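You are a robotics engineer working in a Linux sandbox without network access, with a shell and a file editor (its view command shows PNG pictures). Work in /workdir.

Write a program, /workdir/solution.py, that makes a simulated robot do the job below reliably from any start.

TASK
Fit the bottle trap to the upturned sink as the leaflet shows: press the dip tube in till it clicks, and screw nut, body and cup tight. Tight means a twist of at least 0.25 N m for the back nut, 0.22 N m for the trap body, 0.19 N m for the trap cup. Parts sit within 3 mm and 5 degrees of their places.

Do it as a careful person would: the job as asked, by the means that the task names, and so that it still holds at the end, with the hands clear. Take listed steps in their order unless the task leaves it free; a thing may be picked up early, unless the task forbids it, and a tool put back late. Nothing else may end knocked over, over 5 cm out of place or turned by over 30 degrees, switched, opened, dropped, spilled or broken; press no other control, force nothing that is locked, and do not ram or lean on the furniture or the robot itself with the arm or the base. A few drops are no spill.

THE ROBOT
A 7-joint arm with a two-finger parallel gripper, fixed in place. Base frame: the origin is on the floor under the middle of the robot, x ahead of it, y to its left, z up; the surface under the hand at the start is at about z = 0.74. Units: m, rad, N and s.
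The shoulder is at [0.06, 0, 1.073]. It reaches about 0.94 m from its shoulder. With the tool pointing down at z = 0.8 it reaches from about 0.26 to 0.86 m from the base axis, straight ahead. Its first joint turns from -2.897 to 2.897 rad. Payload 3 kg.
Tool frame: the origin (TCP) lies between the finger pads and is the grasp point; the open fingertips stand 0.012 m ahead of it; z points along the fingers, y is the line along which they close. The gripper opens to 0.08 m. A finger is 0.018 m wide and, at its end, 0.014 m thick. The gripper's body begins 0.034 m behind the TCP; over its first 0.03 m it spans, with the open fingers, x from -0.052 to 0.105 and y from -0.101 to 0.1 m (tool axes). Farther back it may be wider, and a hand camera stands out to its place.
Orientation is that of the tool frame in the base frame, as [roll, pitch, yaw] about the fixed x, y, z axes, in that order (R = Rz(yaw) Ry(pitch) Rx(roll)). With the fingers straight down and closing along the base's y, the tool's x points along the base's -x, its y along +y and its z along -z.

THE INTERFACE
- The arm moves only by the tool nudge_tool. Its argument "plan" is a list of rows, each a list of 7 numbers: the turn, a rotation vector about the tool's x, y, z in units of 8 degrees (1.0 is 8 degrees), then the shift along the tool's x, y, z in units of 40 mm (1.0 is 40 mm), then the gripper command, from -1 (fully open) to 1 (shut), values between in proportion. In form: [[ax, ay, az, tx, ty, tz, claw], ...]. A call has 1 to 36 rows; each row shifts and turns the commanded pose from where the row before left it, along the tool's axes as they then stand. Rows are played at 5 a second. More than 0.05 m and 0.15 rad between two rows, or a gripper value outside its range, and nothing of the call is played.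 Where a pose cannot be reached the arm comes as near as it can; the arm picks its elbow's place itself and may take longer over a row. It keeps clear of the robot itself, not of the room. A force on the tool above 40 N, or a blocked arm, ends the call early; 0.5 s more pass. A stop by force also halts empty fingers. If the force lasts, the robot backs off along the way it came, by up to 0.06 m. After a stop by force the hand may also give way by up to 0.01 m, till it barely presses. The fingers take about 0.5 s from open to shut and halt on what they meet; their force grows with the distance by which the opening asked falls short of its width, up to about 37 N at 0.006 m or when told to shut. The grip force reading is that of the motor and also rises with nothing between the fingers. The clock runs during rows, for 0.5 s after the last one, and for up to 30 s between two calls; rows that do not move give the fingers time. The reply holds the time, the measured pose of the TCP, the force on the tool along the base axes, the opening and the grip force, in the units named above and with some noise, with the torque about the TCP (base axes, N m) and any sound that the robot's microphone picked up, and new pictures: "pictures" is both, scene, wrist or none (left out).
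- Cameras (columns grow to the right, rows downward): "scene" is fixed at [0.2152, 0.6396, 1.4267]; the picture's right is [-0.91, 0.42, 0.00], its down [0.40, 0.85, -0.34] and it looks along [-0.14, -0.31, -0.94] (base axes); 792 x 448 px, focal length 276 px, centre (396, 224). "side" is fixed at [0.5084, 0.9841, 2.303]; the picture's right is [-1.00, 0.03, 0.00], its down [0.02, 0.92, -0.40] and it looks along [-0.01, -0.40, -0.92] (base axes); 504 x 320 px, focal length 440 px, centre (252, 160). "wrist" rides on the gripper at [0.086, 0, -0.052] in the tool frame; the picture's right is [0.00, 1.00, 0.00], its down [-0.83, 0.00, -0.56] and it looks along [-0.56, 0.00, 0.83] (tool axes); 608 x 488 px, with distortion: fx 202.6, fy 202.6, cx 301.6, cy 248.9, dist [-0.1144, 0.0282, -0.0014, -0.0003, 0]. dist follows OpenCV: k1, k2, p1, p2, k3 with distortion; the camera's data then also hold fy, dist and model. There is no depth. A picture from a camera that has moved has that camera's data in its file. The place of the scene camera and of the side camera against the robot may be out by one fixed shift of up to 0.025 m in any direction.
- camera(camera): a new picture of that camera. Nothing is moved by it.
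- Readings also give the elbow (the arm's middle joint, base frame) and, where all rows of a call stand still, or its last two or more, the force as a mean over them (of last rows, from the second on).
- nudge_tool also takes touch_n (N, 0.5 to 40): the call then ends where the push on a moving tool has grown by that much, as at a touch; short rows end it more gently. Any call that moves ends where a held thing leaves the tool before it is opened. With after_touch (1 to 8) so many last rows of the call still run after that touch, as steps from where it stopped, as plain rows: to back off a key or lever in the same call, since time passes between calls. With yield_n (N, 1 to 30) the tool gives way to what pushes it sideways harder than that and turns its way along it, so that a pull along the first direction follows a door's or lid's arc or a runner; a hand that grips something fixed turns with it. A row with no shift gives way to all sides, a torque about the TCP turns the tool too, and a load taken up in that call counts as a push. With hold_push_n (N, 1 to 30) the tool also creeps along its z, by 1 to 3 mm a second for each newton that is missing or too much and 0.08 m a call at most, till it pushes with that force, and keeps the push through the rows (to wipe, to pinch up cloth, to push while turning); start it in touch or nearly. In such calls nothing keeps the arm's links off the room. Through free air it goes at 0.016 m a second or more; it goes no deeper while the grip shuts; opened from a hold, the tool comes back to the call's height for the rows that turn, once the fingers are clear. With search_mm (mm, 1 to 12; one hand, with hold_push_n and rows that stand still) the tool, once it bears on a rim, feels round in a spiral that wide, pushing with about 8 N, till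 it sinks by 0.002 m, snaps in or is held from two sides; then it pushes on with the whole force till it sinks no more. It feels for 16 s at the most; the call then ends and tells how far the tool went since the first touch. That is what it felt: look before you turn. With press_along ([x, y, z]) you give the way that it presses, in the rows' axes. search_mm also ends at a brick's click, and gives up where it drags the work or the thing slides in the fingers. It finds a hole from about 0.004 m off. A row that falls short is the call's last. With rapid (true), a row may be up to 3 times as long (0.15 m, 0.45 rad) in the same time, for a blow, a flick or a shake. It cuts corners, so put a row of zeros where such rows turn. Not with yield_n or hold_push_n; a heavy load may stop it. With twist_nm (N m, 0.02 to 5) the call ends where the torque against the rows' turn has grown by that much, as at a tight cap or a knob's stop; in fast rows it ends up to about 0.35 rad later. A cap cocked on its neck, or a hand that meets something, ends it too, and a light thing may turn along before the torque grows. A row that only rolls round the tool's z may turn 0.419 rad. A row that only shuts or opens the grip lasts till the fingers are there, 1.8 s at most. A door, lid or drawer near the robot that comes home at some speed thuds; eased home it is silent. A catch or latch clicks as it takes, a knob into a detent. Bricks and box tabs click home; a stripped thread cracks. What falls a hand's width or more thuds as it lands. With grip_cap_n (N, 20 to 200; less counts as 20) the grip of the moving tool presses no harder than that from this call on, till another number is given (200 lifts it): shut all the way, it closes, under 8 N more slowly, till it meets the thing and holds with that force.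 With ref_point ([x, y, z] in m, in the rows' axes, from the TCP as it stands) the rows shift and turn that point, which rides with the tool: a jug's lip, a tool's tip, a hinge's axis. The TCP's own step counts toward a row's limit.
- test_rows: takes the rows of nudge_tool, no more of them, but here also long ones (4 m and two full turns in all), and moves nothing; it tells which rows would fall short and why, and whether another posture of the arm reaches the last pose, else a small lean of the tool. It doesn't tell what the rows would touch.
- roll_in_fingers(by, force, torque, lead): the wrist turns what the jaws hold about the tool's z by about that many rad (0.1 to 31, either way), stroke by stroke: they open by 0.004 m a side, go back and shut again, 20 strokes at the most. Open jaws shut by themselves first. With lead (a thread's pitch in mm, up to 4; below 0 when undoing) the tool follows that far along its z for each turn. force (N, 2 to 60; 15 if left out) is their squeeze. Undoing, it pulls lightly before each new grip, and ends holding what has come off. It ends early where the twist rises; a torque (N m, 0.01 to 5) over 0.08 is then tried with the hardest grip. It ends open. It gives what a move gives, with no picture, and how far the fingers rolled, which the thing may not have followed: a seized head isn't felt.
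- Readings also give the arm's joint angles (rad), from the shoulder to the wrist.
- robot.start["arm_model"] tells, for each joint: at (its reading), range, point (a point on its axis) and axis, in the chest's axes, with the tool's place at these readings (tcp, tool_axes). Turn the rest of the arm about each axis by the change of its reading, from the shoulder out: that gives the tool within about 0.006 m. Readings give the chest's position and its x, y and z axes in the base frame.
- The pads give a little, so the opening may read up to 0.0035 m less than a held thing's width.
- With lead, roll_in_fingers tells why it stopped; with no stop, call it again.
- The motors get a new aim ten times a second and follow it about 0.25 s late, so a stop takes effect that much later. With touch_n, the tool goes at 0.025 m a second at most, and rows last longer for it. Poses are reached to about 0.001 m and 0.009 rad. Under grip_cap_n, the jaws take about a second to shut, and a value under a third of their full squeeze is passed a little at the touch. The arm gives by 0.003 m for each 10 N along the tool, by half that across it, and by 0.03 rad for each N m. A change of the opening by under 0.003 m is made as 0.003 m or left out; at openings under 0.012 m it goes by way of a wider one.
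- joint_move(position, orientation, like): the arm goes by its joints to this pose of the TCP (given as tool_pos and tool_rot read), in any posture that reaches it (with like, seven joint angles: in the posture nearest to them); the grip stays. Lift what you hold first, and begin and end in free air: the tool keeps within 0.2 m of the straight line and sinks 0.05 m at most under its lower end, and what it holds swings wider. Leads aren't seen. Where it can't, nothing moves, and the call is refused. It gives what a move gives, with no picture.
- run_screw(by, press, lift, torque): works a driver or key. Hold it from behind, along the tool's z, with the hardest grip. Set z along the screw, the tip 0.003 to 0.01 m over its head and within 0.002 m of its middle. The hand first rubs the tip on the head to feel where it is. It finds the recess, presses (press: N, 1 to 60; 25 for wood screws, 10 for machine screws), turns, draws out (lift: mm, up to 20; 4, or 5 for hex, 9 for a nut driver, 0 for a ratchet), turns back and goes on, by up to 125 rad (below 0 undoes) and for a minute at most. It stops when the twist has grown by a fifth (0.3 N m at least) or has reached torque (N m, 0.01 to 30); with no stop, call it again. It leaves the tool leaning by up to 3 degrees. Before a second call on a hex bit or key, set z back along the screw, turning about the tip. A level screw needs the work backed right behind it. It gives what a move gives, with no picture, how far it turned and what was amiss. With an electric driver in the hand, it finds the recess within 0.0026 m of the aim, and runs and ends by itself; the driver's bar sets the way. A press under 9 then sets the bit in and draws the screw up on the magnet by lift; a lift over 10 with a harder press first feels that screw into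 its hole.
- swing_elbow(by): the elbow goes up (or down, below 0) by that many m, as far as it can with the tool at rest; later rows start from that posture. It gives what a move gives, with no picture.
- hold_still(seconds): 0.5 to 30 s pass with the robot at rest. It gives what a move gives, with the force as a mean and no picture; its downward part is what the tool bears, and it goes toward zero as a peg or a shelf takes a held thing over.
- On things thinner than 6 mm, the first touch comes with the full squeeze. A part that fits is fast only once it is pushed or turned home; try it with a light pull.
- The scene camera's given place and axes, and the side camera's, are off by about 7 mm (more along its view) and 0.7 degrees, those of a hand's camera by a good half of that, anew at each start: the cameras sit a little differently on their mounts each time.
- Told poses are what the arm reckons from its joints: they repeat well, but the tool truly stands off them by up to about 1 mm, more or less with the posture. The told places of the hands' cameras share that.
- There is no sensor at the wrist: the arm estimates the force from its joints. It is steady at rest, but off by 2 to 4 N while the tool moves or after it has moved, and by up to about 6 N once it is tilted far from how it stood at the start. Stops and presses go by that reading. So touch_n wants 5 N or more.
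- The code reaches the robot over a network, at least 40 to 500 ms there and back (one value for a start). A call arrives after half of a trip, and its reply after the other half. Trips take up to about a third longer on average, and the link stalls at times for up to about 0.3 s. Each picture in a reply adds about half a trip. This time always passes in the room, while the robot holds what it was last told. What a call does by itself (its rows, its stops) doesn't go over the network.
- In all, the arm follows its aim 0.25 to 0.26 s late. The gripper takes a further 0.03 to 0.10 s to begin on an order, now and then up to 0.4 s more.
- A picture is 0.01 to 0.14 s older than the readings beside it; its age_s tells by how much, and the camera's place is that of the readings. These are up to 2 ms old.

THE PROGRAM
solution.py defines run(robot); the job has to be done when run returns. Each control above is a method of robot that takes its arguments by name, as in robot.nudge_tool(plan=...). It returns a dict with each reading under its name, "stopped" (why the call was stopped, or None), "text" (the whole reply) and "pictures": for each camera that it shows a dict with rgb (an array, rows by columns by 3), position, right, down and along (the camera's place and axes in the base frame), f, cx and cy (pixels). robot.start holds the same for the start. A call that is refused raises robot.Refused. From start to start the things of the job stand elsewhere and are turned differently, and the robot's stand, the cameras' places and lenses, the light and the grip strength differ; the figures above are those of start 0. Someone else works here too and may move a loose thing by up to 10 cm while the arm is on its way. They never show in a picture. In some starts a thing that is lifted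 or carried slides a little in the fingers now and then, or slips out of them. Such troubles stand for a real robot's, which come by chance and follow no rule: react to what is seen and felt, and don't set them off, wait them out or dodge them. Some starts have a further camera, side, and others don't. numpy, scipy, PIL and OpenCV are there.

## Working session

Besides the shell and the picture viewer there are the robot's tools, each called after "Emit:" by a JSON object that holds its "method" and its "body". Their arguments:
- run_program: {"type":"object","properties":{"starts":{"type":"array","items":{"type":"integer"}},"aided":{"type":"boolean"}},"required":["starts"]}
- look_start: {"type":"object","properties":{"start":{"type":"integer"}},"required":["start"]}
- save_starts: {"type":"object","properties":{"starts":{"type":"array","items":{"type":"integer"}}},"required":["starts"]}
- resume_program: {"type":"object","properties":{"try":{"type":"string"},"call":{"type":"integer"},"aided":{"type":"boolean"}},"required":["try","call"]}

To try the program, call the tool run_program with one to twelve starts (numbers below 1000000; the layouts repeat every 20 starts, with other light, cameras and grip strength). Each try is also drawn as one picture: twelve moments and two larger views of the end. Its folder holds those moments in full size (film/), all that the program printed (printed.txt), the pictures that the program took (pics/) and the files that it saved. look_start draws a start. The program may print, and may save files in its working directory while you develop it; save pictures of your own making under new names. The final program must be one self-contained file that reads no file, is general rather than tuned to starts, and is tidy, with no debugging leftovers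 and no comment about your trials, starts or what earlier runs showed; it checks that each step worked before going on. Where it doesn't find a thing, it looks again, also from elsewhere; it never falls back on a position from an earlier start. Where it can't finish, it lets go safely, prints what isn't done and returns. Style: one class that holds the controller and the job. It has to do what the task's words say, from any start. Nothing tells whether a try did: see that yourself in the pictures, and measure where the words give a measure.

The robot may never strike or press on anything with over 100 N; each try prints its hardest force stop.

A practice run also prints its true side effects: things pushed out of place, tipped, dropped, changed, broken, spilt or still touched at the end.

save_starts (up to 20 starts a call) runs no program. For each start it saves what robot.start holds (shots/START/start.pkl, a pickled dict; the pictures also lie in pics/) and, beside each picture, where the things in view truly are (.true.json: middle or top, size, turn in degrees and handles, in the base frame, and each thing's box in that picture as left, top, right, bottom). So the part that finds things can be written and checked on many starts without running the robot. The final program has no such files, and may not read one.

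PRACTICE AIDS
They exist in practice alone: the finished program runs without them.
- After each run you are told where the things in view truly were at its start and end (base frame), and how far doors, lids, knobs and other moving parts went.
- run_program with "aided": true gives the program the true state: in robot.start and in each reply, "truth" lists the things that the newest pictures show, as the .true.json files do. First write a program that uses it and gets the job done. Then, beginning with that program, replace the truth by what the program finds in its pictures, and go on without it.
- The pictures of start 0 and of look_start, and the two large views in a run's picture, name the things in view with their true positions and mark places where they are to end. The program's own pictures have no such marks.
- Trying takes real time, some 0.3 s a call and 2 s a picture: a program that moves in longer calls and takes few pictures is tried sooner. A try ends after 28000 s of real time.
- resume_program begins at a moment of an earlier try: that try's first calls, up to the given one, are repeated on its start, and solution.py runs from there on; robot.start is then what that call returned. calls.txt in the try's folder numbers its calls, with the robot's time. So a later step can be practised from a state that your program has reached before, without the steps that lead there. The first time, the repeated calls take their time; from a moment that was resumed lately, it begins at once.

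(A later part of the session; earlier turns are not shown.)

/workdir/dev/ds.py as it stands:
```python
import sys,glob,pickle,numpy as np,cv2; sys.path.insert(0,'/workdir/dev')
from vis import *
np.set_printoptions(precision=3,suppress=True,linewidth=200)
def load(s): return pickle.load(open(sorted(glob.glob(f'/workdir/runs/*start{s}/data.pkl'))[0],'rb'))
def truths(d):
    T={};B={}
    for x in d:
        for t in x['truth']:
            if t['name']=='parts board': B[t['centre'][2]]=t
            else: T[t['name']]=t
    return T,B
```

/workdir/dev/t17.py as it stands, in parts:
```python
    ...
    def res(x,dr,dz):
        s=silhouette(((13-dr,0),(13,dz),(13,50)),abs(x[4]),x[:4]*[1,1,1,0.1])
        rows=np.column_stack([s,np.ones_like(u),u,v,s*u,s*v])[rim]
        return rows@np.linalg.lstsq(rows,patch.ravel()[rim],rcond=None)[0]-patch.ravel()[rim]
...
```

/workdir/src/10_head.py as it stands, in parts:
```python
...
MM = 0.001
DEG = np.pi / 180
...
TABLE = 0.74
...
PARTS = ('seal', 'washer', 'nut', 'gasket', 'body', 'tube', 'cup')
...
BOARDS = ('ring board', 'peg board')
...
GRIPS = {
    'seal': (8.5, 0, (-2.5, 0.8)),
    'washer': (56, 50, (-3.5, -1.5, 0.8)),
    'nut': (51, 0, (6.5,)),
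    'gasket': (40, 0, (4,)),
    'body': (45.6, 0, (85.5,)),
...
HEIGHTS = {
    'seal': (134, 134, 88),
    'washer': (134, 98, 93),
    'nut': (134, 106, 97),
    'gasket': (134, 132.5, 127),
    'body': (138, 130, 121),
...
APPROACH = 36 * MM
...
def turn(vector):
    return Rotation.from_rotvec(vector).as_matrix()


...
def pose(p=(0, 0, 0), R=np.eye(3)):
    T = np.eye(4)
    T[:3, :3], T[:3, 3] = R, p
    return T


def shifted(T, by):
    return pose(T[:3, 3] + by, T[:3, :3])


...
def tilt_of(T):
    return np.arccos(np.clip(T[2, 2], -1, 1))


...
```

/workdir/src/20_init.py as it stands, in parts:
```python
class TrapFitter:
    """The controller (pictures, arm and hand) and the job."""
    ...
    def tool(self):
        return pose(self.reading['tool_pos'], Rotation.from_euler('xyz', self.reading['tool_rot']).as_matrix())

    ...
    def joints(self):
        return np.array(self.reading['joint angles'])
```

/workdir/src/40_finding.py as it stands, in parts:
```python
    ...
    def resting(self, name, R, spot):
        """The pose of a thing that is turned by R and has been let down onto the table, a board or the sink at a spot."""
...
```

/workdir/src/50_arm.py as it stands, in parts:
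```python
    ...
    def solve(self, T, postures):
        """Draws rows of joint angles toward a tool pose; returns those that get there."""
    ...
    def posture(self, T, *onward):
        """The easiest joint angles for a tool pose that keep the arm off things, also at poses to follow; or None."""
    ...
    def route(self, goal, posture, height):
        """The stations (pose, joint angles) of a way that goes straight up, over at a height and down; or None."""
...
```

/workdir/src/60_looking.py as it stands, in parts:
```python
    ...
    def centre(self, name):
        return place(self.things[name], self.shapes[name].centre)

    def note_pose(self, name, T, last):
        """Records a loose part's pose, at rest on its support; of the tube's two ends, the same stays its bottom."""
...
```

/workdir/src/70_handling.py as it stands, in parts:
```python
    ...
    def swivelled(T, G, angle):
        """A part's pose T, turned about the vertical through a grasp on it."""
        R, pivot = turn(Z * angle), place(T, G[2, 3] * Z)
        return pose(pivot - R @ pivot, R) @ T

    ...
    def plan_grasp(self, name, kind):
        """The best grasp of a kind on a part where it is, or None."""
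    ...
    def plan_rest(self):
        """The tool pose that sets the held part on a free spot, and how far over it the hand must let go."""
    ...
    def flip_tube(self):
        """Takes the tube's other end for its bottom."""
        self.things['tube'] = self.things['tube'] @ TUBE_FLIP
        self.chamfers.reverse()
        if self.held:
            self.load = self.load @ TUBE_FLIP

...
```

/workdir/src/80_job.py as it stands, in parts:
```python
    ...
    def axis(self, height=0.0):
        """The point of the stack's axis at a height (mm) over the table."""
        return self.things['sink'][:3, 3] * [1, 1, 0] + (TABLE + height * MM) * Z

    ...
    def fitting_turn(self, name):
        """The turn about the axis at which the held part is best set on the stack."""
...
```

```bash
cd /workdir; cat src/60_looking.py
```

```text
    # ------------------------------------------------------------------ looking

    def picture(self):
        self.play([STILL], pictures='wrist')
        return self.develop(self.reading['pictures']['wrist'])

    @staticmethod
    def downward(facing, lean=0.0):
        """The tool pointing down with its camera looking along a bearing, leaning that way."""
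        return turn(heading(facing - np.pi / 2) * lean) @ axes(-Z, -heading(facing))

    def look_from(self, target, choices):
        """A picture from the first (side, lean, distance, angle off the camera's axis) that the arm can take."""
        for side, lean, distance, off in choices:
            R = self.downward(bearing(target) + side, lean)
            sight = R @ self.mount[:3, :3] @ [0, -np.sin(off), np.cos(off)]
            T = pose(target - sight * distance - R @ self.mount[:3, 3], R)
            if self.room(T, self.opening, load=self.load) > 0.02 and self.posture(T) is not None:
                self.travel(T)
                return [self.picture()]
        return []

    def look_at(self, target, distance, sides=(0.7, -0.7), lean=0.1):
        """Pictures of a place from several sides."""
        views = []
        for side in sides if self.joints[6] < 0 else sides[::-1]:
            views += self.look_from(target, [(side * share, lean + more, distance + back, 0.17)
                                             for back in (0, 0.04, 0.1, 0.18) for share in (1, 0.6, 0.3)
                                             for more in (0, 0.2, 0.4)])
        return views

    def survey(self):
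        """Finds the sink, calibrates the wrist camera on it, and finds the boards, the leaflet and the parts."""
        facing = bearing(self.tool[:3, 3])
        for side in (0, -0.6, -1.2, 0.6, -1.8, 1.2):
            self.travel(pose(0.45 * heading(facing + side) + 1.2 * Z, self.downward(facing + side)))
            score, T = self.spot_sink(self.picture())
            if score > 0.45:
                break
        else:
            raise RuntimeError('the sink is not to be seen')
        self.things['sink'] = T
        facing, reach = bearing(T[:3, 3]), np.linalg.norm(T[:2, 3])
        for side, further in ((0.55, 0.08), (-0.55, 0.08), (0, -0.03)):
            self.travel(pose((reach + further) * heading(facing + side) + 1.13 * Z, self.downward(facing + side)))
            self.overview.append(self.picture())
        self.things['sink'] = self.fit('sink', T, self.overview, SLIDING, spreads=(8, 6, 4, 3, 2))
        self.spot_furniture(self.overview)

        views = self.overview[-1:]
        for choice in ((0.3, 0.4, 0.12, -0.1), (1.5, 0.1, 0.2, 0.3), (2.9, -0.2, 0.25, 0.2), (0, 0, 0.13, 0.1),
                       (-1.5, 0.1, 0.12, 0), (-1.9, -0.3, 0.14, 0.5)):
            views += self.look_from(self.things['sink'][:3, 3] + 134 * MM * Z, [choice])
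        self.things['sink'] = self.fit('sink', self.things['sink'], views, SLIDING,
                                       spreads=(8, 6, 4, 3, 2, 1.5, 1, 1), calibrate=True)

        for board, names in (('peg board', ('body', 'cup', 'tube')), ('ring board', RINGS[::-1])):
            views = self.look_at(self.things[board][:3, 3] + 0.03 * heading(facing), 0.3, lean=0)
            self.things[board] = self.fit(board, self.things[board], views, SWIVELLING, spreads=(6, 4, 3, 2, 1, 1))
            for name in names:
                merit, T = self.seek(name, views, self.things[board][:3, 3], 0.24)
                if merit > SURE[name]:
                    self.things[name] = T

    def centre(self, name):
        return place(self.things[name], self.shapes[name].centre)

    def note_pose(self, name, T, last):
        """Records a loose part's pose, at rest on its support; of the tube's two ends, the same stays its bottom."""
        shape, way = self.shapes[name], T[:3, 2]
        level = unit(way * Z if abs(way[2]) > 0.5 else way * (X + Y))
        leeway = 2 + 2 * (name == 'tube')
        if level @ way > np.cos(1.3 * leeway * DEG) and (name != 'body' or way[2] > 0.5):
            R = axes(level, T[:3, 0])
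            T = pose(place(T, shape.centre) - R @ shape.centre, R)
        sunk = -self.gap(place(T, shape.skin), set(BOARDS) & set(self.things), 5 * MM).min()
        T = shifted(T, Z * np.clip(sunk / MM, 1 - leeway, leeway - 1) * MM * (sunk > -leeway * MM))
        if name == 'tube':
            if last is not None and last[:3, 2] @ T[:3, 2] < 0:
                T = T @ TUBE_FLIP
            if last is None or np.linalg.norm(T[:3, 3] - last[:3, 3]) > 0.04:
                self.chamfers = [None, None]
        self.things[name] = T

    def look_closely(self, name, spot):
        """Looks for a loose part near a spot, and at its neighbours; returns its merit and pose."""
        views = self.look_at(spot, 0.2)
        merit, T = self.match(name, views, spot, 24 * MM)
        if merit < SURE[name]:
            return merit, T
        if np.linalg.norm(place(T, self.shapes[name].centre) - spot) > 0.03:
            views += self.look_at(place(T, self.shapes[name].centre), 0.2, (0.2,))
        T = self.fit(name, T, views, [3 * MM] * 3 + [0.1] * 3, self.others(name, *BOARDS), (1.5, 1, 1))
        for other in set(PARTS) & set(self.others(name, *self.stacked)):
            if np.linalg.norm(self.centre(other) - spot) < 0.15:
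                self.recheck(other, views)
        return self.merit(name, T, views), T

    def recheck(self, name, views):
        """Follows a neighbour that may have been shifted."""
        T = self.fit(name, self.things[name], views, [3 * MM] * 3 + [0.1] * 3, self.others(name, *BOARDS), (2, 1.5, 1))
        merit = self.merit(name, T, views)
        if merit < SURE[name]:
            old, spot = self.things[name], self.centre(name)
            del self.things[name]
            merit, T = self.seek(name, views, spot, 0.14)
            self.things[name] = old
        if merit > SURE[name]:
            self.note_pose(name, T, self.things[name])

    def sightings(self, name, regions, distance, sides):
        """Close looks at the places in some regions where a part seems to be."""
        for region in regions:
            views = self.look_at(region * (X + Y) + BOARD * Z, distance, sides, lean=0)
            for merit, T in self.candidates(name, views, region, 0.8 * distance)[:3]:
                if merit > 0.7 * SURE[name]:
                    yield self.look_closely(name, place(T, self.shapes[name].centre))

    def locate(self, name):
        """Finds a loose part: where it last was, then around there, then all over the table from two heights.

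        A clear sighting ends the search; a faint one counts only where a whole round brings no better.
        """
        regions = [self.things[board][:3, 3] for board in BOARDS][::1 if name in RINGS else -1] + [self.axis()]
        best, last = (0, None), self.things.get(name)
        if last is not None:
            regions.insert(0, self.centre(name))
            best = self.look_closely(name, regions[0])
            del self.things[name]
        for distance, sides in ((0.3, (0.7, -0.7)), (0.42, (1.5, 0, -1.5))):
            for sighting in self.sightings(name, regions, distance, sides) if best[0] < CLEAR[name] else ():
                best = max(best, sighting, key=lambda item: item[0])
                if best[0] > CLEAR[name]:
                    break
            if best[0] > SURE[name]:
                self.note_pose(name, best[1], last)
                return
        raise LookupError(f'the {name} is not to be found')

    def shift_sink(self, T):
        change = T[:3, 3] - self.things['sink'][:3, 3]
        for name in ['sink'] + self.stacked:
            self.things[name] = shifted(self.things[name], change)

    def track_sink(self, views):
        """Follows the sink and what is on it; returns whether it is about where it was."""
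        old, hiders = self.things['sink'], self.others('sink', 'leaflet', *BOARDS)
        T = self.fit('sink', old, views, SLIDING, hiders, (4, 3, 2, 1, 1))
        if self.score('sink', T, views, hiders, 0.2) < SURE['sink']:
            return False
        self.shift_sink(T)
        return True

    def locate_sink(self):
        """Finds the sink again from high up, after it has been moved."""
        for sides in ((0.6, -0.6), (1.4, 0, -1.4)):
            views = self.look_at(self.things['sink'][:3, 3] + 0.1 * Z, 0.38, sides, lean=0)
            self.shift_sink(self.sweep('sink', views, [self.things['sink']], level_grid(0.14, 4 * MM))[0])
            if self.track_sink(views):
                if 'body' in self.done:
                    spun = [self.things['body'] @ pose(R=turn(Z * yaw * DEG)) for yaw in range(0, 360, 8)]
                    self.things['body'] = self.sweep('body', views, spun, np.zeros((1, 3)))[0]
                return
        raise RuntimeError('the sink is not to be seen')

    def apparent_shift(self, shape, T, other):
        """How far apart two poses of a shape in the tool frame look to the camera, its own spin aside."""
        skin = self.shapes[shape].skin[::7]
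        points = place(T, skin)
        change = place(pose(other[:3, 3], axes(other[:3, 2], T[:3, 0])), skin) - points
        return np.linalg.norm(np.cross(change, unit(points - self.mount[:3, 3])), axis=1).max()

    def check_load(self, view, strict=True):
        """Measures how the held part sits between the fingers; if strict, it must be seen there as well as felt."""
        name = shape = self.held
        if view.opening < self.opening + 2 * MM:
            raise RuntimeError(f'the {name} has left the hand')
        if name == 'gasket':
            shape = 'held gasket'
            self.shapes[shape] = squashed(self.shapes[name], max(view.opening / self.span, 0.2))
        views = [SimpleNamespace(**{**vars(view), 'tool': np.eye(4)})]
        steady = self.fit(shape, self.load, views, (1 * MM, 0.1 * MM, 0.1 * MM, 0.003, 0.001, 0.02))
        shifts, slid = level_grid(14 * MM, MM)[:, [0, 2, 1]], []
        for angles, leeway, doubt in (([0], 0.001, 0.04), (np.arange(-60, 61, 4), 0.1, 0.08)):
            guesses = self.sweep(shape, views, [pose(R=turn(Y * angle * DEG)) @ self.load for angle in angles], shifts)
            slid += [(doubt, self.fit(shape, T, views, (5 * MM, 0.2 * MM, 5 * MM, leeway / 5, leeway, 0.05)))
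                     for T in [self.load] + guesses[:3]]
        pad = level_grid(12 * MM, 2 * MM)[:, [0, 2, 1]] * [0.75, 1, 1] + view.opening / 2 * Y
        choices = [(self.score(shape, steady, views, showing=0.4), steady)]
        for doubt, T in slid:
            score = self.score(shape, T, views, showing=0.4)
            if self.apparent_shift(shape, steady, T) < 1.6 * MM + 0.03 * self.shapes[shape].centre[2]:
                choices.append((score, steady))
            elif score - doubt > 0.45 and self.shapes[shape].distance(local(T, pad)).min() < 2.5 * MM:
                choices.append((score - doubt, T))
        score, self.load = max(choices, key=lambda item: item[0])
        self.things[name] = view.tool @ self.load
        if strict and score * min(self.colour_share(name, self.load, views) / 0.3, 1) < 0.7 * SURE[name]:
            raise RuntimeError(f'the {name} is not seen in the hand')
```

```bash
cd /workdir; cat src/70_handling.py
```

```text
    # ------------------------------------------------------------------ picking and putting down

    @staticmethod
    def grasp(yaw, slant, height):
        """A tool pose in a part's frame: closing along `yaw`, slanted from the part's axis, at a height on it."""
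        return pose(height * Z, turn(heading(yaw) * slant) @ axes(-Z, heading(yaw + np.pi / 2)))

    def grasps(self, name, T, kind):
        """Grasps of a kind on a part at pose T, as (cost, grasp, width, skew), the cheapest first.

        'fitting' and 'righting' grasps take the part by its top end, 'across' by its side, 'upturned' by its bottom.
        A skewed grasp turns the part about the vertical as the fingers close.
        """
        width, _, lows = GRIPS[name]
        level = bearing(np.cross(Z, T[2, :3]))
        yaws = np.arange(6) * np.pi / 3 if name == 'nut' and kind != 'upturned' else level + np.arange(90) * 4 * DEG
        if kind in SIDE_SLANTS:
            spots = ACROSS.get(name, [(self.shapes[name].centre[2] / MM, width)])
            choices = [(0.25 * i + abs(angle - SIDE_SLANTS[kind][0]) / 40 + abs(skew) / 12, slant, height, across, skew)
                       for i, (height, across) in enumerate(spots) for angle in SIDE_SLANTS[kind]
                       for slant in (angle, -angle) for skew in (SKEWS if name == 'tube' else (0,))]
        else:
            slants = FITTING_SLANTS.get(name, RING_SLANTS) if kind == 'fitting' else RIGHTING_SLANTS
            choices = [(i + min(abs(abs(slant) - abs(slants[0])) / 12, 2.5), slant,
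                        low + 12 * np.cos(slant * DEG) + 9 * abs(np.sin(slant * DEG)), width, 0)
                       for i, low in enumerate(lows) for slant in slants]
        found = []
        for cost, slant, height, width, skew in choices:
            backs = (0,) if abs(slant) < 32 else (3, 6, 8.5) if name == 'tube' else (0, 3, 6)
            for yaw in yaws:
                G = self.grasp(yaw, slant * DEG, height * MM) @ pose(SEAL_WALL * Y * (name == 'seal'))
                rise = T[2, :3] @ G[:3, :3]
                if rise[2] < -np.cos(52 * DEG) and self.within_reach(self.swivelled(T, G, skew * DEG) @ G):
                    askew = 3 * abs(rise[1]) * (len(backs) > 1)
                    found += [(cost + 0.012 * back ** 2 + askew, G @ pose(-back * MM * Z), width * MM, skew * DEG)
                              for back in backs]
        return sorted(found, key=lambda item: item[0])

    @staticmethod
    def swivelled(T, G, angle):
        """A part's pose T, turned about the vertical through a grasp on it."""
        R, pivot = turn(Z * angle), place(T, G[2, 3] * Z)
        return pose(pivot - R @ pivot, R) @ T

    def crowding(self, name, T, width, opening):
        """A cost for how close the hand comes to things on its way into a grasp; infinite if it would touch."""
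        cost = 0
        for back, gape in ((0, opening), (0, width), (12 * MM, opening), (24 * MM, opening), (APPROACH, opening)):
            points, need = hand_skin(round(gape, 4))
            names = self.others(self.held, name if gape == width else None)
            gaps = self.gap(place(T, points - back * Z), names, 0.012) - need
            if gaps.min() < -0.4 * MM:
                return np.inf
            cost += (np.maximum(1 - gaps / (6 * MM), 0) ** 2).sum() / 12
        return cost

    def retrial(self, T):
        """A cost for a tool pose that is like ones tried before."""
        return sum(np.linalg.norm((T - old)[:3, 3]) < 15 * MM and np.trace(T[:3, :3].T @ old[:3, :3]) > 2.9
                   for old in self.tried) * 1.5

    def plan_grasp(self, name, kind):
        """The best grasp of a kind on a part where it is, or None."""
        T, best, least = self.things[name], None, np.inf
        for cost, G, width, skew in self.grasps(name, T, kind):
            if cost > least - 0.15:
                break
            turned = self.swivelled(T, G, skew)
            tool, span = turned @ G, width / np.cos(skew) + 18 * MM * abs(np.tan(skew))
            cost += self.retrial(tool) + (0 if kind == 'fitting' else self.rest_turn(name, G)[1] / (8 * MM))
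            if cost > least - 0.15:
                continue
            crowding, opening = min((self.crowding(name, tool, width, opening), opening)
                                    for opening in np.minimum([span + 16 * MM, span + 9 * MM], 0.08))
            if cost + crowding > least - 0.15 or crowding == np.inf:
                continue
            if skew and self.gap(place(turned, self.shapes[name].skin), self.others(name), 0).min() < -2.5 * MM:
                continue
            total = cost + crowding + self.effort(tool @ pose(-APPROACH * Z), tool)
            if total < least:
                best, least = SimpleNamespace(cost=total, grasp=G, width=width, opening=opening, skew=skew), total
        return best

    def pick(self, name, plan):
        """Takes a part by a planned grasp, lifts it clear and sees that it is in the hand."""
        G = plan.grasp
        self.tried.append(self.swivelled(self.things[name], G, plan.skew) @ G)
        self.span = plan.width
        self.grip(plan.opening)
        self.travel(self.tried[-1] @ pose(-APPROACH * Z), self.tried[-1])
        views, hiders = [self.picture()], self.others(name, *BOARDS)
        T = self.fit(name, self.things[name], views, (1.5 * MM, 1.5 * MM, 0.1 * MM, 0.002, 0.002, 0.005), hiders)
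        if (self.merit(name, T, views, 0.15) < 0.8 * SURE[name]
                or np.linalg.norm((T - self.things[name])[:3, 3]) > 5 * MM):
            raise RuntimeError(f'the {name} is not where it was')
        self.things[name], T = T, self.swivelled(T, G, plan.skew)
        goal = T @ G
        if self.move(goal @ pose(-4 * MM * Z), 3 * MM, touch_n=8) or self.move(goal, MM, touch_n=8):
            if local(self.tool, goal[:3, 3])[2] > 2 * MM:
                self.withdraw()
                raise RuntimeError(f'the fingers met something beside the {name}')
            self.withdraw(0.8 * MM)
        if name == 'gasket':
            self.grip(0.7 * plan.width)
            self.rise(3 * MM, MM)
            T = shifted(T, 3 * MM * Z)
        self.grip(GRIPS[name][1] * MM)
        least = (0.25 if name == 'gasket' else 1) * plan.width - 5 * MM
        if not least < self.reading['opening'] < plan.width + 3 * MM + 0.01 * abs(plan.skew):
            self.grip(plan.opening)
            self.withdraw()
            raise RuntimeError(f'the fingers missed the {name}')
        if name == 'gasket':
            spin = pose(R=turn(Z * (bearing(G[:3, 1]) - np.pi / 2)))
            T, G = T @ spin, spin.T @ G
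        self.held, self.load = name, np.linalg.inv(G)
        self.load[[0, 2], 3] = (np.linalg.inv(self.tool) @ T)[[0, 2], 3]
        self.rise(max(TABLE + (HEIGHTS[name][0] + 20) * MM - T[2, 3], 0.02) if self.near_axis(name) else 0.04, 8 * MM)
        self.check_load(self.picture())

    def release(self):
        self.things[self.held] = self.tool @ self.load
        self.held = self.load = None
        self.grip(self.span + 11 * MM)

    def free_spots(self):
        """Places on the boards, the roomy and near ones first."""
        spots = np.concatenate([place(self.things[board], level_grid(75 * MM, 25 * MM) + (BOARD - TABLE) * Z)
                                for board in BOARDS])
        room = np.minimum(self.gap(spots + 0.02 * Z, self.others(self.held, *BOARDS), floor=-1), 0.11)
        cost = (-room + 0.4 * np.maximum(np.abs(np.linalg.norm(spots[:, :2], axis=1) - 0.58) - 0.08, 0)
                + 0.08 * np.linalg.norm(spots - self.tool[:3, 3], axis=1))
        return spots[np.argsort(cost)]

    def rest_turn(self, name, G):
        """How a part in a grasp is turned to be put down, and how far over the board the hand must then let it go.

        It is stood up, or left to tip upright; where the hand would be in the way of that, it is laid on its side.
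        """
        slant = np.arccos(np.clip(-G[2, 2], -1, 1)) / DEG
        if name != 'tube' and slant > 145:
            least, most = 180, 180
        elif name in RINGS:
            least, most = max(slant - 60, 0), 98 if slant > 95 else 46
        else:
            least = 90 if name == 'tube' or slant > 72 else 0
            most = least + 20 * (name == 'cup')
        side = unit(np.cross(Z, X if name == 'body' else G[:3, 1]))
        side *= np.copysign(1, -side @ G[:3, 2])
        options = []
        for tilt in np.arange(least, most + 1, 4) * DEG:
            R = axes(np.cos(tilt) * Z + np.sin(tilt) * side, np.cos(tilt) * side - np.sin(tilt) * Z).T
            lowest = (place(G, PALM) @ R[2]).min() - (self.shapes[name].skin[::3] @ R[2]).min()
            options.append((R, max(4 * MM - lowest, 0)))
        return min(options, key=lambda item: item[1])

    def plan_rest(self):
        """The tool pose that sets the held part on a free spot, and how far over it the hand must let go."""
        name, unload, best, least = self.held, np.linalg.inv(self.load), None, np.inf
        R, drop = self.rest_turn(name, unload)
        long, hand = name in ('body', 'tube') and abs(R[2, 2]) < 0.1, R @ unload[:3, :3]
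        ahead = X if long else hand[:, 2] if abs(hand[2, 2]) < 0.95 else -hand[:, 0]
        for (rank, spot), yaw in product(enumerate(self.free_spots()[:70]), np.arange(-5, 7) * np.pi / 6):
            cost = 0.1 * rank + (0.8 if long else 0.1) * abs(yaw)
            if cost > least - 0.3:
                continue
            T = shifted(self.resting(name, turn(Z * (bearing(spot) + yaw - bearing(ahead))) @ R, spot), drop * Z)
            if self.gap(place(T, self.shapes[name].skin[::3]) + 6 * MM * Z, self.others(name), 0.01).min() < 5 * MM:
                continue
            tool = T @ unload
            cost += self.retrial(tool) + self.crowding(name, shifted(tool, 4 * MM * Z), self.span, self.span + 0.014)
            if cost < least - 0.3:
                cost += self.effort(shifted(tool, 0.03 * Z), tool, tool @ pose(-APPROACH * Z))
                best, least = (tool, cost) if cost < least else (best, least)
        if best is None:
            raise RuntimeError(f'there is no room to put the {name} down')
        return best, drop

    def put_down(self):
        """Sets the held part on a free spot and draws the hand back."""
        goal, drop = self.plan_rest()
        part = goal @ self.load
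        self.tried.append(goal)
        self.travel(shifted(goal, 0.03 * Z), goal, goal @ pose(-APPROACH * Z))
        self.check_load(self.picture(), strict=False)
        goal = part @ np.linalg.inv(self.load)
        self.move(shifted(goal, 0.025 * Z))
        if not self.move(shifted(goal, 5 * MM * Z), 3 * MM, touch_n=7) and not drop:
            self.rise(-9 * MM, MM, touch_n=6)
        self.rise(MM)
        self.tried.pop()
        name = self.held
        self.release()
        if drop:
            self.things[name] = self.resting(name, self.things[name][:3, :3], self.centre(name))
        self.withdraw()

    def plan_drag(self, name):
        """Where the shut fingertips are let down on a part, and the stroke that draws it toward more room."""
        centre, skin = self.centre(name), place(self.things[name], self.shapes[name].skin[::3])
        bottom, strokes = skin[:, 2].min(), []
        in_the_way = self.others(name) if bottom < BOARD - 3 * MM else self.others(name, *BOARDS)
        for way in map(heading, np.arange(16) * np.pi / 8):
            stroke = way * (70 if name in RINGS else 30) * MM
            gaps = np.minimum(self.gap(np.array([skin + stroke * k / 3 for k in (1, 2, 3)]), in_the_way, 0.06, -1), 0.06)
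            if gaps.min() > -2 * MM:
                strokes.append((0.1 * abs(np.linalg.norm((centre + stroke)[:2]) - 0.58) - gaps[-1].mean(), stroke))
        for _, stroke in sorted(strokes, key=lambda item: item[0]):
            options = []
            for facing, lean in product(bearing(stroke) + np.arange(12) * np.pi / 6, (0, 0.2, -0.25, -0.5)):
                tips = centre * (X + Y) - 6 * MM * unit(stroke) + Z * (bottom + (1.5 + 9 * abs(np.sin(lean))) * MM)
                low = pose(tips, self.downward(facing, lean)) @ pose(-12 * MM * Z)
                crowding = sum(self.crowding(name, shifted(low, stroke * k / 2), 0, 0) for k in range(3)) / 3
                if crowding < np.inf:
                    options.append((crowding + self.effort(low) + self.retrial(low) + 4 * abs(lean), low))
            cost, low = min(options, key=lambda item: item[0], default=(np.inf, None))
            if cost < np.inf:
                return low, stroke
        raise RuntimeError(f'the {name} cannot be reached where it lies')

    def drag(self, name):
        """Draws a part that no grasp reaches into the open, with the fingertips in its bore or on its back."""
        low, stroke = self.plan_drag(name)
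        self.tried.append(low)
        self.grip(0)
        self.travel(shifted(low, Z * (2 * (self.centre(name)[2] - low[2, 3]) + 40 * MM)), low)
        on_top = self.move(low, MM, touch_n=5)
        self.move(shifted(self.aim, stroke), 2 * MM, **{'hold_push_n': 4} if on_top else {'touch_n': 12})
        self.things[name] = shifted(self.things[name], 0.7 * (self.tool - low)[:3, 3] * (X + Y))
        self.rise(0.06, 8 * MM)

    def bare_spots(self):
        """Places where the overview shows nothing but wood, the near ones first."""
        cells, tint, seen = self.chart(self.overview, self.things['sink'][:3, 3], 0.66, TABLE)
        wood = ndimage.binary_closing(seen & (tint[..., 1] - tint[..., 2] > 0.2), iterations=2)
        room = ndimage.distance_transform_edt(wood)[::8, ::8] * 3 * MM
        cells = cells[::8, ::8]
        cost = 0.15 * np.linalg.norm(cells - self.tool[:3, 3], axis=-1) - np.minimum(room, 0.07)
        return cells[room > 0.035][np.argsort(cost[room > 0.035])]

    def chamfer(self, view):
        """Near 1 if the held tube's bottom end shows chamfered against the wood, near 0 if it shows square."""
        hand = SimpleNamespace(**{**vars(view), 'tool': np.linalg.inv(self.load)})
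        corner = np.round(self.project(hand, 3 * MM * Z)).astype(int) - 48
        patch = cv2.getRectSubPix(view.warmth, (97, 97), tuple(corner + 48.0)).ravel()
        v, u = np.mgrid[-48:49, -48:49].reshape(2, -1) / 48

        def silhouette(cut, blur, change):
            rings = np.array([(r + change[2]) * heading(angle) + z * Z
                              for r, z in ((12.6 - cut, 0), (12.6, 2), (12.6, 50)) for angle in np.arange(72) * 5 * DEG])
            fine = (self.project(hand, rings * MM) + change[:2] - corner + 0.5) * 8 - 0.5
            hull = cv2.convexHull(np.round(fine * 16).astype(np.int32))
            mask = cv2.fillConvexPoly(np.zeros((776, 776), np.uint8), hull, 255, shift=4) / 255.0
            return cv2.GaussianBlur(cv2.resize(mask, (97, 97), interpolation=cv2.INTER_AREA), (0, 0), blur).ravel()

        def misfit(cut, blur):
            change = np.zeros(3)
            for _ in range(5):
                shape = silhouette(cut, blur, change)
                slopes = [silhouette(cut, blur, change + step) - silhouette(cut, blur, change - step)
                          for step in np.eye(3) / 2]
                rows = np.column_stack([shape, *slopes, np.ones_like(u), u, v, shape * u, shape * v])[rim]
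                weights = np.linalg.lstsq(rows, patch[rim], rcond=None)[0]
                change += np.clip(weights[1:4] / weights[0], -1.5, 1.5)
            return patch[rim] - rows @ weights

        rim = np.abs(silhouette(0.5, 4, np.zeros(3)) - 0.5) < 0.44
        square, chamfered = min(([misfit(0, blur), misfit(1, blur)] for blur in (0.7, 1.0, 1.4, 2.0, 2.8)), key=np.var)
        return square @ (square - chamfered) / np.sum((square - chamfered) ** 2)

    def measure_chamfer(self):
        """Holds the tube's bottom end over bare wood and measures its chamfer."""
        end, eye = self.load[:3, 3], self.mount[:3, 3]
        level = axes(eye - end, self.load[:3, 2]).T
        for spot in self.bare_spots()[:60:3]:
            for yaw in (0, 0.8, -0.8, 1.6, -1.6):
                R = turn(Z * (bearing(spot) + np.pi + yaw)) @ level
                T = pose(spot + 0.11 * Z - R @ end, R)
                if self.room(T, self.opening, load=self.load) > 0.025 and self.posture(T) is not None:
                    self.travel(T)
                    view = self.picture()
                    self.check_load(view)
                    return self.chamfer(view)
        raise RuntimeError('there is no bare wood to see the tube against')

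    def flip_tube(self):
        """Takes the tube's other end for its bottom."""
        self.things['tube'] = self.things['tube'] @ TUBE_FLIP
        self.chamfers.reverse()
        if self.held:
            self.load = self.load @ TUBE_FLIP

    def tube_is_right(self):
        """Whether the held tube's free end is the chamfered one; in doubt, the two ends are compared."""
        if self.chamfers[0] is None:
            self.chamfers[0] = self.measure_chamfer()
        return self.chamfers[0] > (0.85 if self.chamfers[1] is None else self.chamfers[1])

    def fetch(self, name):
        """Ends with a part in the hand as it is to be fitted, standing it up or turning it round on the way."""
        for _ in range(5):
            if not (self.near_axis(name) and self.seen_on_stack(name)):
                self.locate(name)
            plan = self.plan_grasp(name, 'fitting')
            if name == 'tube' and self.chamfers == [None, None]:
                self.flip_tube()
                other = self.plan_grasp(name, 'fitting')
                if other and (not plan or other.cost < plan.cost):
                    plan = other
                else:
                    self.flip_tube()
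            if plan:
                self.pick(name, plan)
                if name != 'tube' or self.tube_is_right():
                    return
                self.flip_tube()
            else:
                kinds = ('across',) if name == 'tube' else ('righting', 'across', 'upturned')
                plan = next(filter(None, (self.plan_grasp(name, kind) for kind in kinds)), None)
                if not plan:
                    self.drag(name)
                    continue
                self.pick(name, plan)
            self.put_down()
        raise RuntimeError(f'the {name} does not come to lie well')
```

```bash
cd /workdir; cat src/80_job.py src/90_run.py; cat dev/t9.py
```

```text
    # ------------------------------------------------------------------ the job

    def axis(self, height=0.0):
        """The point of the stack's axis at a height (mm) over the table."""
        return self.things['sink'][:3, 3] * [1, 1, 0] + (TABLE + height * MM) * Z

    def near_axis(self, name):
        return name in self.things and np.linalg.norm((self.centre(name) - self.axis())[:2]) < 0.04

    def track_stack(self, views):
        """Follows the sink, by the body on it where it is out of view; returns whether it was about where expected."""
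        found = self.held != 'tube' and self.track_sink(views)
        if not found and 'body' in self.done:
            old, hiders = self.things['body'], self.others('body', 'leaflet', *BOARDS)
            T = self.fit('body', old, views, SWIVELLING, hiders, (3, 2, 1.5, 1, 1))
            found = self.score('body', T, views, hiders, 0.1) > SURE['body']
            if found and np.linalg.norm((T - old)[:3, 3]) > 3 * MM:
                self.shift_sink(shifted(self.things['sink'], (T - old)[:3, 3]))
        if not found:
            self.locate_sink()
        return found

    def seen_on_stack(self, name):
        """Looks for a part on the stack and records its pose; returns whether it is there."""
        rim, _, home = HEIGHTS[name]
        target = home + min(2 * self.shapes[name].centre[2] / MM, 70)
        views = self.look_at(self.axis(target), 0.17, lean=0.2)
        if not self.track_stack(views):
            views = self.look_at(self.axis(target), 0.17, lean=0.2)
        yaws = {'nut': np.arange(4) * 15, 'body': np.arange(24) * 15}.get(name, [0])
        leans = {'seal': (12, 30, 48), 'washer': (12, 30, 48), 'nut': (15,), 'gasket': (12, 25)}.get(name, ())
        leans = [(X, 0)] + [(heading(k * np.pi / 6), lean * DEG) for lean in leans for k in range(12)]
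        guesses = [pose(self.axis(height) + 21 * MM * (1 - np.cos(lean)) * np.cross(hinge, Z),
                        turn(hinge * lean) @ turn(Z * yaw * DEG))
                   for yaw in yaws for hinge, lean in leans for height in np.arange(home, min(rim, home + 50) + 6, 8)
                   if lean < 20 * DEG or height > rim - 16]
        shifts = np.concatenate([level_grid(4 * MM, 2 * MM) + lift * MM * Z for lift in np.arange(-4, 4, 1.5)])
        hiders = self.others(name, 'leaflet', *BOARDS)
        poses = [self.fit(name, T, views, [3 * MM] * 3 + [0.1] * 3, hiders, (2, 1.5, 1, 1))
                 for T in self.sweep(name, views, guesses, shifts, hiders)[:5]]
        poses += [self.fit(name, pose(T[:3, 3], axes(Z, T[:3, 0])), views, (MM, MM, 2 * MM, 0.001, 0.001, 0.05), hiders,
                           (1.5, 1, 1)) for T in poses[:2]]
        merit, T = max(((self.merit(name, T, views, 0.15) + 0.03 * (tilt_of(T) < DEG), T) for T in poses),
                       key=lambda item: item[0])
        if merit > SURE[name]:
            self.things[name] = T
        return merit > SURE[name]

    def inspect(self, name):
        """Whether a part is seen at home; one that is not even on its way there counts as loose again."""
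        seen = self.seen_on_stack(name)
        T, tilt = self.things[name], tilt_of(self.things[name])
        rim, _, home = HEIGHTS[name]
        aside = np.linalg.norm((T[:3, 3] - self.axis())[:2])
        if name in ('seal', 'washer'):
            started = aside < 11 * MM and tilt < 60 * DEG
        else:
            started = aside < 2.5 * MM and tilt < 8 * DEG and (name == 'gasket' or T[2, 3] < self.axis(rim - 2)[2])
        if name in self.stacked:
            self.stacked.remove(name)
        if seen and started:
            self.stacked.append(name)
        return seen and started and tilt < 11 * DEG and T[2, 3] < self.axis(home + 3.5)[2]

    def fitting_turn(self, name):
        """The turn about the axis at which the held part is best set on the stack."""
        options, unload = [], np.linalg.inv(self.load)
        for yaw in np.arange(18) * 20 * DEG:
            T = pose(self.axis(max(HEIGHTS[name][1], 112)), turn(Z * yaw)) @ unload
            room = self.room(T, self.span + 11 * MM)
            posture = self.posture(T) if room > -4 * MM else None
            if posture is not None:
                wanted = -2.4 if name in THREADED else 0
                options.append((self.strain(posture) + 0.2 * abs(posture[6] - wanted) - 50 * min(room, 0.01), yaw))
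        if not options:
            raise RuntimeError(f'the {name} cannot be brought to the sink as it is held')
        return turn(Z * min(options)[1])

    def hover(self, name):
        """Brings the held part just over the stack, true to its axis; returns its turn about that axis."""
        height, R = HEIGHTS[name][0], None
        for attempt in range(6):
            if R is None:
                R = self.fitting_turn(name)
                self.travel(*(pose(self.axis(level), R) @ np.linalg.inv(self.load)
                              for level in (height + 30, max(HEIGHTS[name][1], 112))))
            else:
                self.move(pose(self.axis(height + 9), R) @ np.linalg.inv(self.load), 8 * MM)
            view = self.picture()
            self.check_load(view)
            if not self.track_stack([view]):
                R = None
            elif np.linalg.norm(self.things[name][:3, 3] - self.axis(height + 9)) < 2 * MM + 0.5 * MM * attempt:
                return R
        raise RuntimeError(f'the {name} does not come to rest over the sink')

    def lower(self, height):
        """Lets the held part down till it touches or its bottom is at a height (mm); returns the height reached."""
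        def level():
            return ((self.tool @ self.load)[2, 3] - TABLE) / MM

        self.rise((height - level()) * MM, MM, touch_n=6)
        return level()

    def set_on(self, name):
        """Sets the held part on the stack, feeling round for the way where it lands on a rim."""
        rim, entered, _ = HEIGHTS[name]
        R, unload, height = self.hover(name), np.linalg.inv(self.load), rim
        for aside in PROBES:
            self.move(pose(self.axis(height + (6 if name == 'seal' else 3)) + aside, R) @ unload, 3 * MM)
            height = self.lower(entered - 0.5 * (name in LAID_ON) - 3 * (name in THREADED))
            if name in LAID_ON or height < min(entered + 10, (rim + entered) / 2) or name == 'washer' and height < rim - 8:
                break
            self.rise(3.5 * MM)
        else:
            if name == 'tube':
                self.chamfers[0] = min(self.chamfers[0], 1) - 0.6
            self.rise((rim + 15 - height) * MM, 5 * MM)
            raise RuntimeError(f'the {name} does not find its way')
        self.stacked.append(name)
        if name in THREADED and self.tool[2, 2] < -np.cos(2 * DEG):
            self.held = None
            return
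        self.rise(0.7 * MM)
        self.release()
        self.withdraw()

    def stand_over(self, height, opening, facing):
        """Brings the tool upright over the stack, its fingertips at a height (mm), true to the axis."""
        self.grip(opening)
        for _ in range(3):
            self.travel(pose(self.axis(height + 12), self.downward(facing)))
            if self.track_stack([self.picture()]):
                break
        self.move(pose(self.axis(height + 12), self.downward(facing)))

    def comb(self, name):
        """Strokes a ring that hangs on the tail down with the fingertips, first nudging its high side off the rim."""
        rim, outward, high = HEIGHTS[name][0], bearing(self.axis()), -heading(bearing(self.things[name][:3, 2]))
        facing = outward + (bearing(high) - outward) % np.pi - np.pi / 2
        if tilt_of(self.things[name]) > 20 * DEG:
            self.stand_over(rim + 24, 0, facing)
            for height, way, pace in ((rim + 36, -12, 10), (rim + 14, -12, 2), (rim + 14, 7, 1.5), (rim + 30, 7, 8)):
                self.move(pose(self.axis(height) + way * MM * high, self.downward(facing)), pace * MM, touch_n=7)
        self.stand_over(rim + 18, 47 * MM, facing)
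        self.rise(self.axis(HEIGHTS[name][2] + 20)[2] - self.tool[2, 3], 1.5 * MM, touch_n=7)
        self.rise(self.axis(160)[2] - self.tool[2, 3], 8 * MM)
        return True

    def press(self, name):
        """Presses the gasket or the tube with the fingertips; returns whether it has gone home."""
        length = 2 * self.shapes[name].centre[2]
        top = (place(self.things[name], length * Z)[2] - TABLE) / MM
        self.stand_over(top + 10, 24 * MM if name == 'gasket' else 12 * MM, bearing(self.axis()))
        self.rise(-20 * MM, MM, touch_n=6)
        self.sounds = ''
        for force in (12, 18, 23, 27, 30, 30):
            self.push(force)
            down = self.tool[2, 3] - 12 * MM - length < self.axis(HEIGHTS[name][2] + 1.5)[2]
            home = self.clicked() if name == 'tube' else down and force > 20
            if home:
                break
        self.push(*np.arange(force - 8, 4, -8).tolist(), 2)
        self.rise(0.03, 8 * MM)
        return home or name == 'tube' and self.resists_pull()

    def clicked(self):
        return 'snap' in self.sounds or 'click' in self.sounds

    def resists_pull(self):
        """Tries the tube with a light pull."""
        self.grip(44 * MM)
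        self.move(pose(self.axis(HEIGHTS['tube'][2] + 94), self.aim[:3, :3]), 5 * MM)
        self.grip(0)
        fast = self.rise(8 * MM, 0.5 * MM, touch_n=6)
        self.grip(44 * MM)
        self.rise(0.03, 8 * MM)
        return fast

    def regrip(self, name):
        """Takes a threaded part anew from above, with the wrist wound back."""
        width, _, (low,) = GRIPS[name]
        if self.load is None:
            top = (self.things[name][2, 3] - TABLE + 2 * self.shapes[name].centre[2]) / MM
            self.stand_over(max(top, 134) + 10, (width + 18) * MM, bearing(self.axis()) + 2.6)
        else:
            self.things[name] = self.tool @ self.load
            self.grip((width + 18) * MM)
        T, angle = self.things[name], -2.6 - self.joints[6]
        if name == 'nut':
            angle += (bearing(T[:3, :3].T @ self.tool[:3, 1]) - angle + np.pi / 6) % (np.pi / 3) - np.pi / 6
        self.roll(angle, 0.4)
        bottom = max((T[2, 3] - TABLE) / MM, HEIGHTS[name][2])
        goal = pose(self.axis(bottom + low + 12), axes(-Z, self.aim[:3, 0]))
        if self.move(goal, 3 * MM, **{'touch_n': 8} if self.load is None else {}):
            raise RuntimeError(f'the fingers met the {name}')
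        self.grip(0)
        if abs(self.reading['opening'] / MM - width) > 2.5:
            raise RuntimeError(f'the fingers do not sit well on the {name}')
        self.load = np.linalg.inv(self.tool) @ T

    def tighten(self, name):
        """Turns on in small steps, pressing the sink down; returns whether the twist is well over what is asked."""
        twists, tight = [0.2], False
        while not tight and len(twists) < 40 and (len(twists) < 8 or np.mean(twists[-6:]) > 0.13):
            if self.joints[6] > 1.9:
                self.push(2)
                self.regrip(name)
            self.play([(Z * (0.015 if twists[-1] > 0.25 else 0.03), np.zeros(3))] + [STILL] * 3, hold_push_n=16)
            twists.append(self.reading['ft_torque'][2])
            tight = twists[-1] > 0.7 or min(twists[-2:]) > 0.52 or len(twists) > 12 and min(twists[-12:]) > 0.36
        self.push(2)
        return tight

    def screw(self, name):
        """Screws a part down stroke by stroke; returns whether it came tight."""
        tight, heights = False, []
        while not tight and len(heights) < 14:
            if heights or self.load is None or self.joints[6] > 0:
                self.regrip(name)
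            if not heights:
                self.push(4, 8)
            stopped = self.roll(min(STROKE, 1.75 - self.joints[6]), 0.128, 2, hold_push_n=14, twist_nm=0.38)
            if not stopped:
                self.push(2)
            heights.append(((self.tool @ self.load)[2, 3] - TABLE) / MM)
            stuck = len(heights) > 3 and heights[-4] - heights[-1] < 1.2
            if heights[-1] < HEIGHTS[name][2] + 2.5 and (stopped or stuck):
                tight = self.tighten(name)
            elif stuck:
                break
            elif stopped:
                self.roll(-0.8, 0.128)
        self.things[name], self.load = self.tool @ self.load, None
        self.grip((GRIPS[name][0] + 18) * MM)
        self.rise(0.04, 8 * MM)
        return tight

    def install(self, name):
        """Fits one part, and tries again from a fresh look where something goes wrong."""
        drive = self.screw if name in THREADED else self.comb if name in ('seal', 'washer') else self.press
        searches = 0
        for _ in range(10):
            try:
                if name in self.stacked or self.near_axis(name):
                    self.inspect(name)
                if name not in self.stacked:
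                    self.fetch(name)
                    self.set_on(name)
                    if name in ('seal', 'washer', 'gasket') and self.inspect(name) and name != 'gasket':
                        return
                if name in self.stacked:
                    firm = drive(name)
                    if self.inspect(name):
                        if firm:
                            return
                        if name == 'tube':
                            self.stacked.remove(name)
                            self.chamfers = [-np.inf, 0]
            except (RuntimeError, ValueError, self.robot.Refused) as trouble:
                print(f'{name}: {trouble}')
                self.let_go()
            except LookupError as trouble:
                print(f'{name}: {trouble}')
                searches += 1
                if searches == 3:
                    break
        raise RuntimeError(f'the {name} could not be fitted')

    def let_go(self):
        """Puts down what the hand holds, opens it and lifts it clear."""
        if self.held and self.reading['opening'] > self.opening + 2 * MM:
            try:
                self.put_down()
            except (RuntimeError, self.robot.Refused) as trouble:
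                print(f'{self.held}: {trouble}')
        if self.held:
            T = self.tool @ self.load
            self.things[self.held] = self.resting(self.held, T[:3, :3], place(T, self.shapes[self.held].centre))
            self.chamfers = [None, None]
        self.held = self.load = None
        try:
            self.grip(max(self.reading['opening'], self.span) + 14 * MM)
            self.rise(0.04, 8 * MM)
        except (RuntimeError, self.robot.Refused) as trouble:
            print(trouble)

    def run(self):
        try:
            self.survey()
            for name in PARTS:
                self.install(name)
                self.done.append(name)
                print(f'{name}: fitted')
            self.rise(0.06)
        except Exception as trouble:
            print(f'Stopped: {trouble}. Not done: {", ".join(name for name in PARTS if name not in self.done)}.')
            self.let_go()


def run(robot):
    TrapFitter(robot).run()
exec(open('/workdir/dev/off.py').read())
RES=pickle.load(open('/workdir/dev/res.pkl','rb'))
def describe(f,name,plan):
    if not plan: return f'{name}: NONE'
    c,G,w,o=plan.cost,plan.grasp,plan.width,plan.opening; T=f.swivelled(f.things[name],G,plan.skew)@G
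    sl=np.arccos(-G[2,2])/DEG*np.sign(G[2,0]+1e-9)
    return f'{name}: cost {c:.1f} slant {sl:.0f} h {G[2,3]*1000:.0f} op {o*1000:.0f} tooltilt {np.arccos(np.clip(-T[2,2],-1,1))/DEG:.0f} ytilt {np.arcsin(T[2,1])/DEG:.0f} r {np.hypot(*T[:2,3]):.2f} skew {plan.skew/DEG:.0f} back {np.hypot(*G[:2,3])*1000:.0f}'
def goto(f,T):
    q=f.posture(T)
    if q is None: print('   unreachable'); return
    lowest=min(f.tool[2,3],T[2,3])
    for h in np.arange(lowest,1.25,0.03):
        if f.route(T,q,h): break
    else: print('   NO ROUTE')
    if abs(q[4])>1.7 or q[5]<-0.3: print('      q',q)
    f.reading=dict(f.reading,**{'tool_pos':T[:3,3],'tool_rot':Rotation.from_matrix(T[:3,:3]).as_euler('xyz'),'joint angles':q})
def take(f,name,plan):
    c,G,w,o=plan.cost,plan.grasp,plan.width,plan.opening; f.opening=o; keep=f.things[name]; TT=f.swivelled(keep,G,plan.skew); goto(f,TT@G@pose(-APPROACH*Z)); f.things[name]=TT
    f.held,f.load,f.span=name,np.linalg.inv(G),w; T=shifted(f.things[name]@G,0.04*Z); f.opening=GRIPS[name][1]*MM
    f.reading=dict(f.reading,opening=w,**{'tool_pos':T[:3,3],'tool_rot':Rotation.from_matrix(T[:3,:3]).as_euler('xyz')})
def rest(f):
    g,drop=f.plan_rest(); goto(f,shifted(g,0.03*Z)); f.things[f.held]=g@f.load; n=f.held; f.held=f.load=None
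    print('     put',n,'at r %.2f tilt %.0f'%(np.hypot(*f.centre(n)[:2]),tilt_of(f.things[n])/DEG),'tooltilt %.0f'%(np.arccos(np.clip(-g[2,2],-1,1))/DEG),'drop',drop)
for s in map(int,sys.argv[1:]):
    st=pickle.load(open(f'/workdir/shots/{s%20}/start.pkl','rb')); f=TrapFitter(SimpleNamespace(start=st)); r=RES[s]
    T,B=truths(load(s)); t=T['leaflet']
    f.things={k:r[k] for k in ('sink',)+BOARDS+PARTS}; f.things['leaflet']=pose([*t['centre'][:2],TABLE],turn(Z*t['yaw']*DEG))
    print('== start',s)
    for n in PARTS: f.note_pose(n,f.things[n])
    for name in PARTS:
        t0=time.time()
        try:
          for k in range(5):
            plan=f.plan_grasp(name,'fitting')
            if name=='tube' and k==0:
                print('  ',describe(f,name,plan)); f.flip_tube(); other=f.plan_grasp(name,'fitting'); print('   flipped',describe(f,name,other))
                if other and (not plan or other.cost<plan.cost): plan=other
                else: f.flip_tube()
                wrong=True
            if plan:
                print('  ',describe(f,name,plan),'%.1fs'%(time.time()-t0)); take(f,name,plan)
                if name!='tube' or not wrong: break
                wrong=False; f.flip_tube()
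            else:
                plan=name!='tube' and f.plan_grasp(name,'righting') or f.plan_grasp(name,'across'); print('   relocate',describe(f,name,plan),'%.1fs'%(time.time()-t0))
                if not plan: break
                take(f,name,plan)
            rest(f)
          if plan and f.held:
            R=f.fitting_turn(name); goto(f,pose(f.axis(HEIGHTS[name][0]+30),R)@np.linalg.inv(f.load))
        except RuntimeError as e: print('   ERR',name,e); R=np.eye(3)
        f.things[name]=pose(f.axis(HEIGHTS[name][2]),R); f.held=f.load=None; f.stacked.append(name); f.done.append(name)
```

```bash
cd /workdir; nproc; cat > dev/t9.py <<'EOF'
exec(open('/workdir/dev/off.py').read())
RES=pickle.load(open('/workdir/dev/res.pkl','rb'))
def describe(f,name,plan):
    if not plan: return f'{name}: NONE'
    c,G,w,o=plan.cost,plan.grasp,plan.width,plan.opening; T=f.swivelled(f.things[name],G,plan.skew)@G
    sl=np.arccos(-G[2,2])/DEG*np.sign(G[2,0]+1e-9)
    return f'{name}: cost {c:.1f} slant {sl:.0f} h {G[2,3]*1000:.0f} op {o*1000:.0f} tooltilt {np.arccos(np.clip(-T[2,2],-1,1))/DEG:.0f} ytilt {np.arcsin(T[2,1])/DEG:.0f} r {np.hypot(*T[:2,3]):.2f} skew {plan.skew/DEG:.0f} back {np.hypot(*G[:2,3])*1000:.0f}'
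def goto(f,T,*onward):
    t0=time.time()
    q=f.posture(T,*onward)
    if q is None: print('   UNREACHABLE'); return
    lowest=min(f.tool[2,3],T[2,3])
    for h in np.arange(lowest,1.25,0.03):
        if f.route(T,q,h): break
    else: print('   NO ROUTE')
    if time.time()-t0>3: print('      slow route %.1f'%(time.time()-t0))
    if abs(q[4])>1.7 or q[5]<-0.3: print('      q',q)
    for o in onward[:1]:
        q=f.solve(o,q[None])[0]; T=o
    f.reading=dict(f.reading,**{'tool_pos':T[:3,3],'tool_rot':Rotation.from_matrix(T[:3,:3]).as_euler('xyz'),'joint angles':q})
def setpose(f,T):
    q=f.solve(T,f.joints[None])
    f.reading=dict(f.reading,**{'tool_pos':T[:3,3],'tool_rot':Rotation.from_matrix(T[:3,:3]).as_euler('xyz')})
    if len(q): f.reading['joint angles']=q[0]
    else: print('   cannot lift')
def take(f,name,plan):
    c,G,w,o=plan.cost,plan.grasp,plan.width,plan.opening; f.opening=o; keep=f.things[name]; TT=f.swivelled(keep,G,plan.skew); goto(f,TT@G@pose(-APPROACH*Z),TT@G); f.things[name]=TT
    f.held,f.load,f.span=name,np.linalg.inv(G),w; T=shifted(f.things[name]@G,0.04*Z); f.opening=GRIPS[name][1]*MM
    f.reading=dict(f.reading,opening=w); setpose(f,T)
def rest(f):
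    t0=time.time()
    g,drop=f.plan_rest(); t1=time.time()-t0; goto(f,shifted(g,0.03*Z),g,g@pose(-APPROACH*Z)); f.things[f.held]=g@f.load; n=f.held; f.held=f.load=None
    if drop: f.things[n]=f.resting(n,f.things[n][:3,:3],f.centre(n))
    f.opening=min(f.span+0.011,0.08); setpose(f,g@pose(-APPROACH*Z))
    print('     put',n,'at r %.2f tilt %.0f'%(np.hypot(*f.centre(n)[:2]),tilt_of(f.things[n])/DEG),'tooltilt %.0f'%(np.arccos(np.clip(-g[2,2],-1,1))/DEG),'drop %.0f'%(drop*1000),'%.1fs'%t1)
for s in map(int,sys.argv[1:]):
    st=pickle.load(open(f'/workdir/shots/{s%20}/start.pkl','rb')); f=TrapFitter(SimpleNamespace(start=st)); r=RES[s]
    T,B=truths(load(s)); t=T['leaflet']
    f.things={k:r[k] for k in ('sink',)+BOARDS+PARTS}; f.things['leaflet']=pose([*t['centre'][:2],TABLE],turn(Z*t['yaw']*DEG))
    print('== start',s)
    for n in PARTS: f.note_pose(n,f.things[n],f.things[n])
    for name in PARTS:
        t0=time.time()
        try:
          for k in range(5):
            plan=f.plan_grasp(name,'fitting')
            if name=='tube' and k==0:
                print('  ',describe(f,name,plan)); f.flip_tube(); other=f.plan_grasp(name,'fitting'); print('   flipped',describe(f,name,other))
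                if other and (not plan or other.cost<plan.cost): plan=other
                else: f.flip_tube()
                wrong=True
            if plan:
                print('  ',describe(f,name,plan),'%.1fs'%(time.time()-t0)); take(f,name,plan)
                if name!='tube' or not wrong: break
                wrong=False; f.flip_tube()
            else:
                kinds = ('across',) if name == 'tube' else ('righting', 'across', 'upturned')
                plan = next(filter(None, (f.plan_grasp(name, kind) for kind in kinds)), None)
                print('   relocate',describe(f,name,plan),'%.1fs'%(time.time()-t0))
                if not plan: break
                take(f,name,plan)
            rest(f)
          if plan and f.held:
            R=f.fitting_turn(name); goto(f,*(pose(f.axis(l),R)@np.linalg.inv(f.load) for l in (HEIGHTS[name][0]+30,max(HEIGHTS[name][1],112))))
        except RuntimeError as e: print('   ERR',name,e); R=np.eye(3)
        f.things[name]=pose(f.axis(HEIGHTS[name][2]),R); f.held=f.load=None; f.stacked.append(name); f.done.append(name)
        f.opening=0.07; setpose(f,shifted(f.tool,0.05*Z))
EOF
export OMP_NUM_THREADS=1 OPENBLAS_NUM_THREADS=1
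for i in 0 1 2 3; do (timeout 560 python dev/t9.py $(seq $i 4 19) > /tmp/t9_$i.out 2>&1 &) ; done; sleep 240; wc -l /tmp/t9_*.out; pgrep -f t9.py | wc -l
```

```text
2
   5 /tmp/t9_0.out
   5 /tmp/t9_1.out
   5 /tmp/t9_2.out
   5 /tmp/t9_3.out
  20 total
0
```

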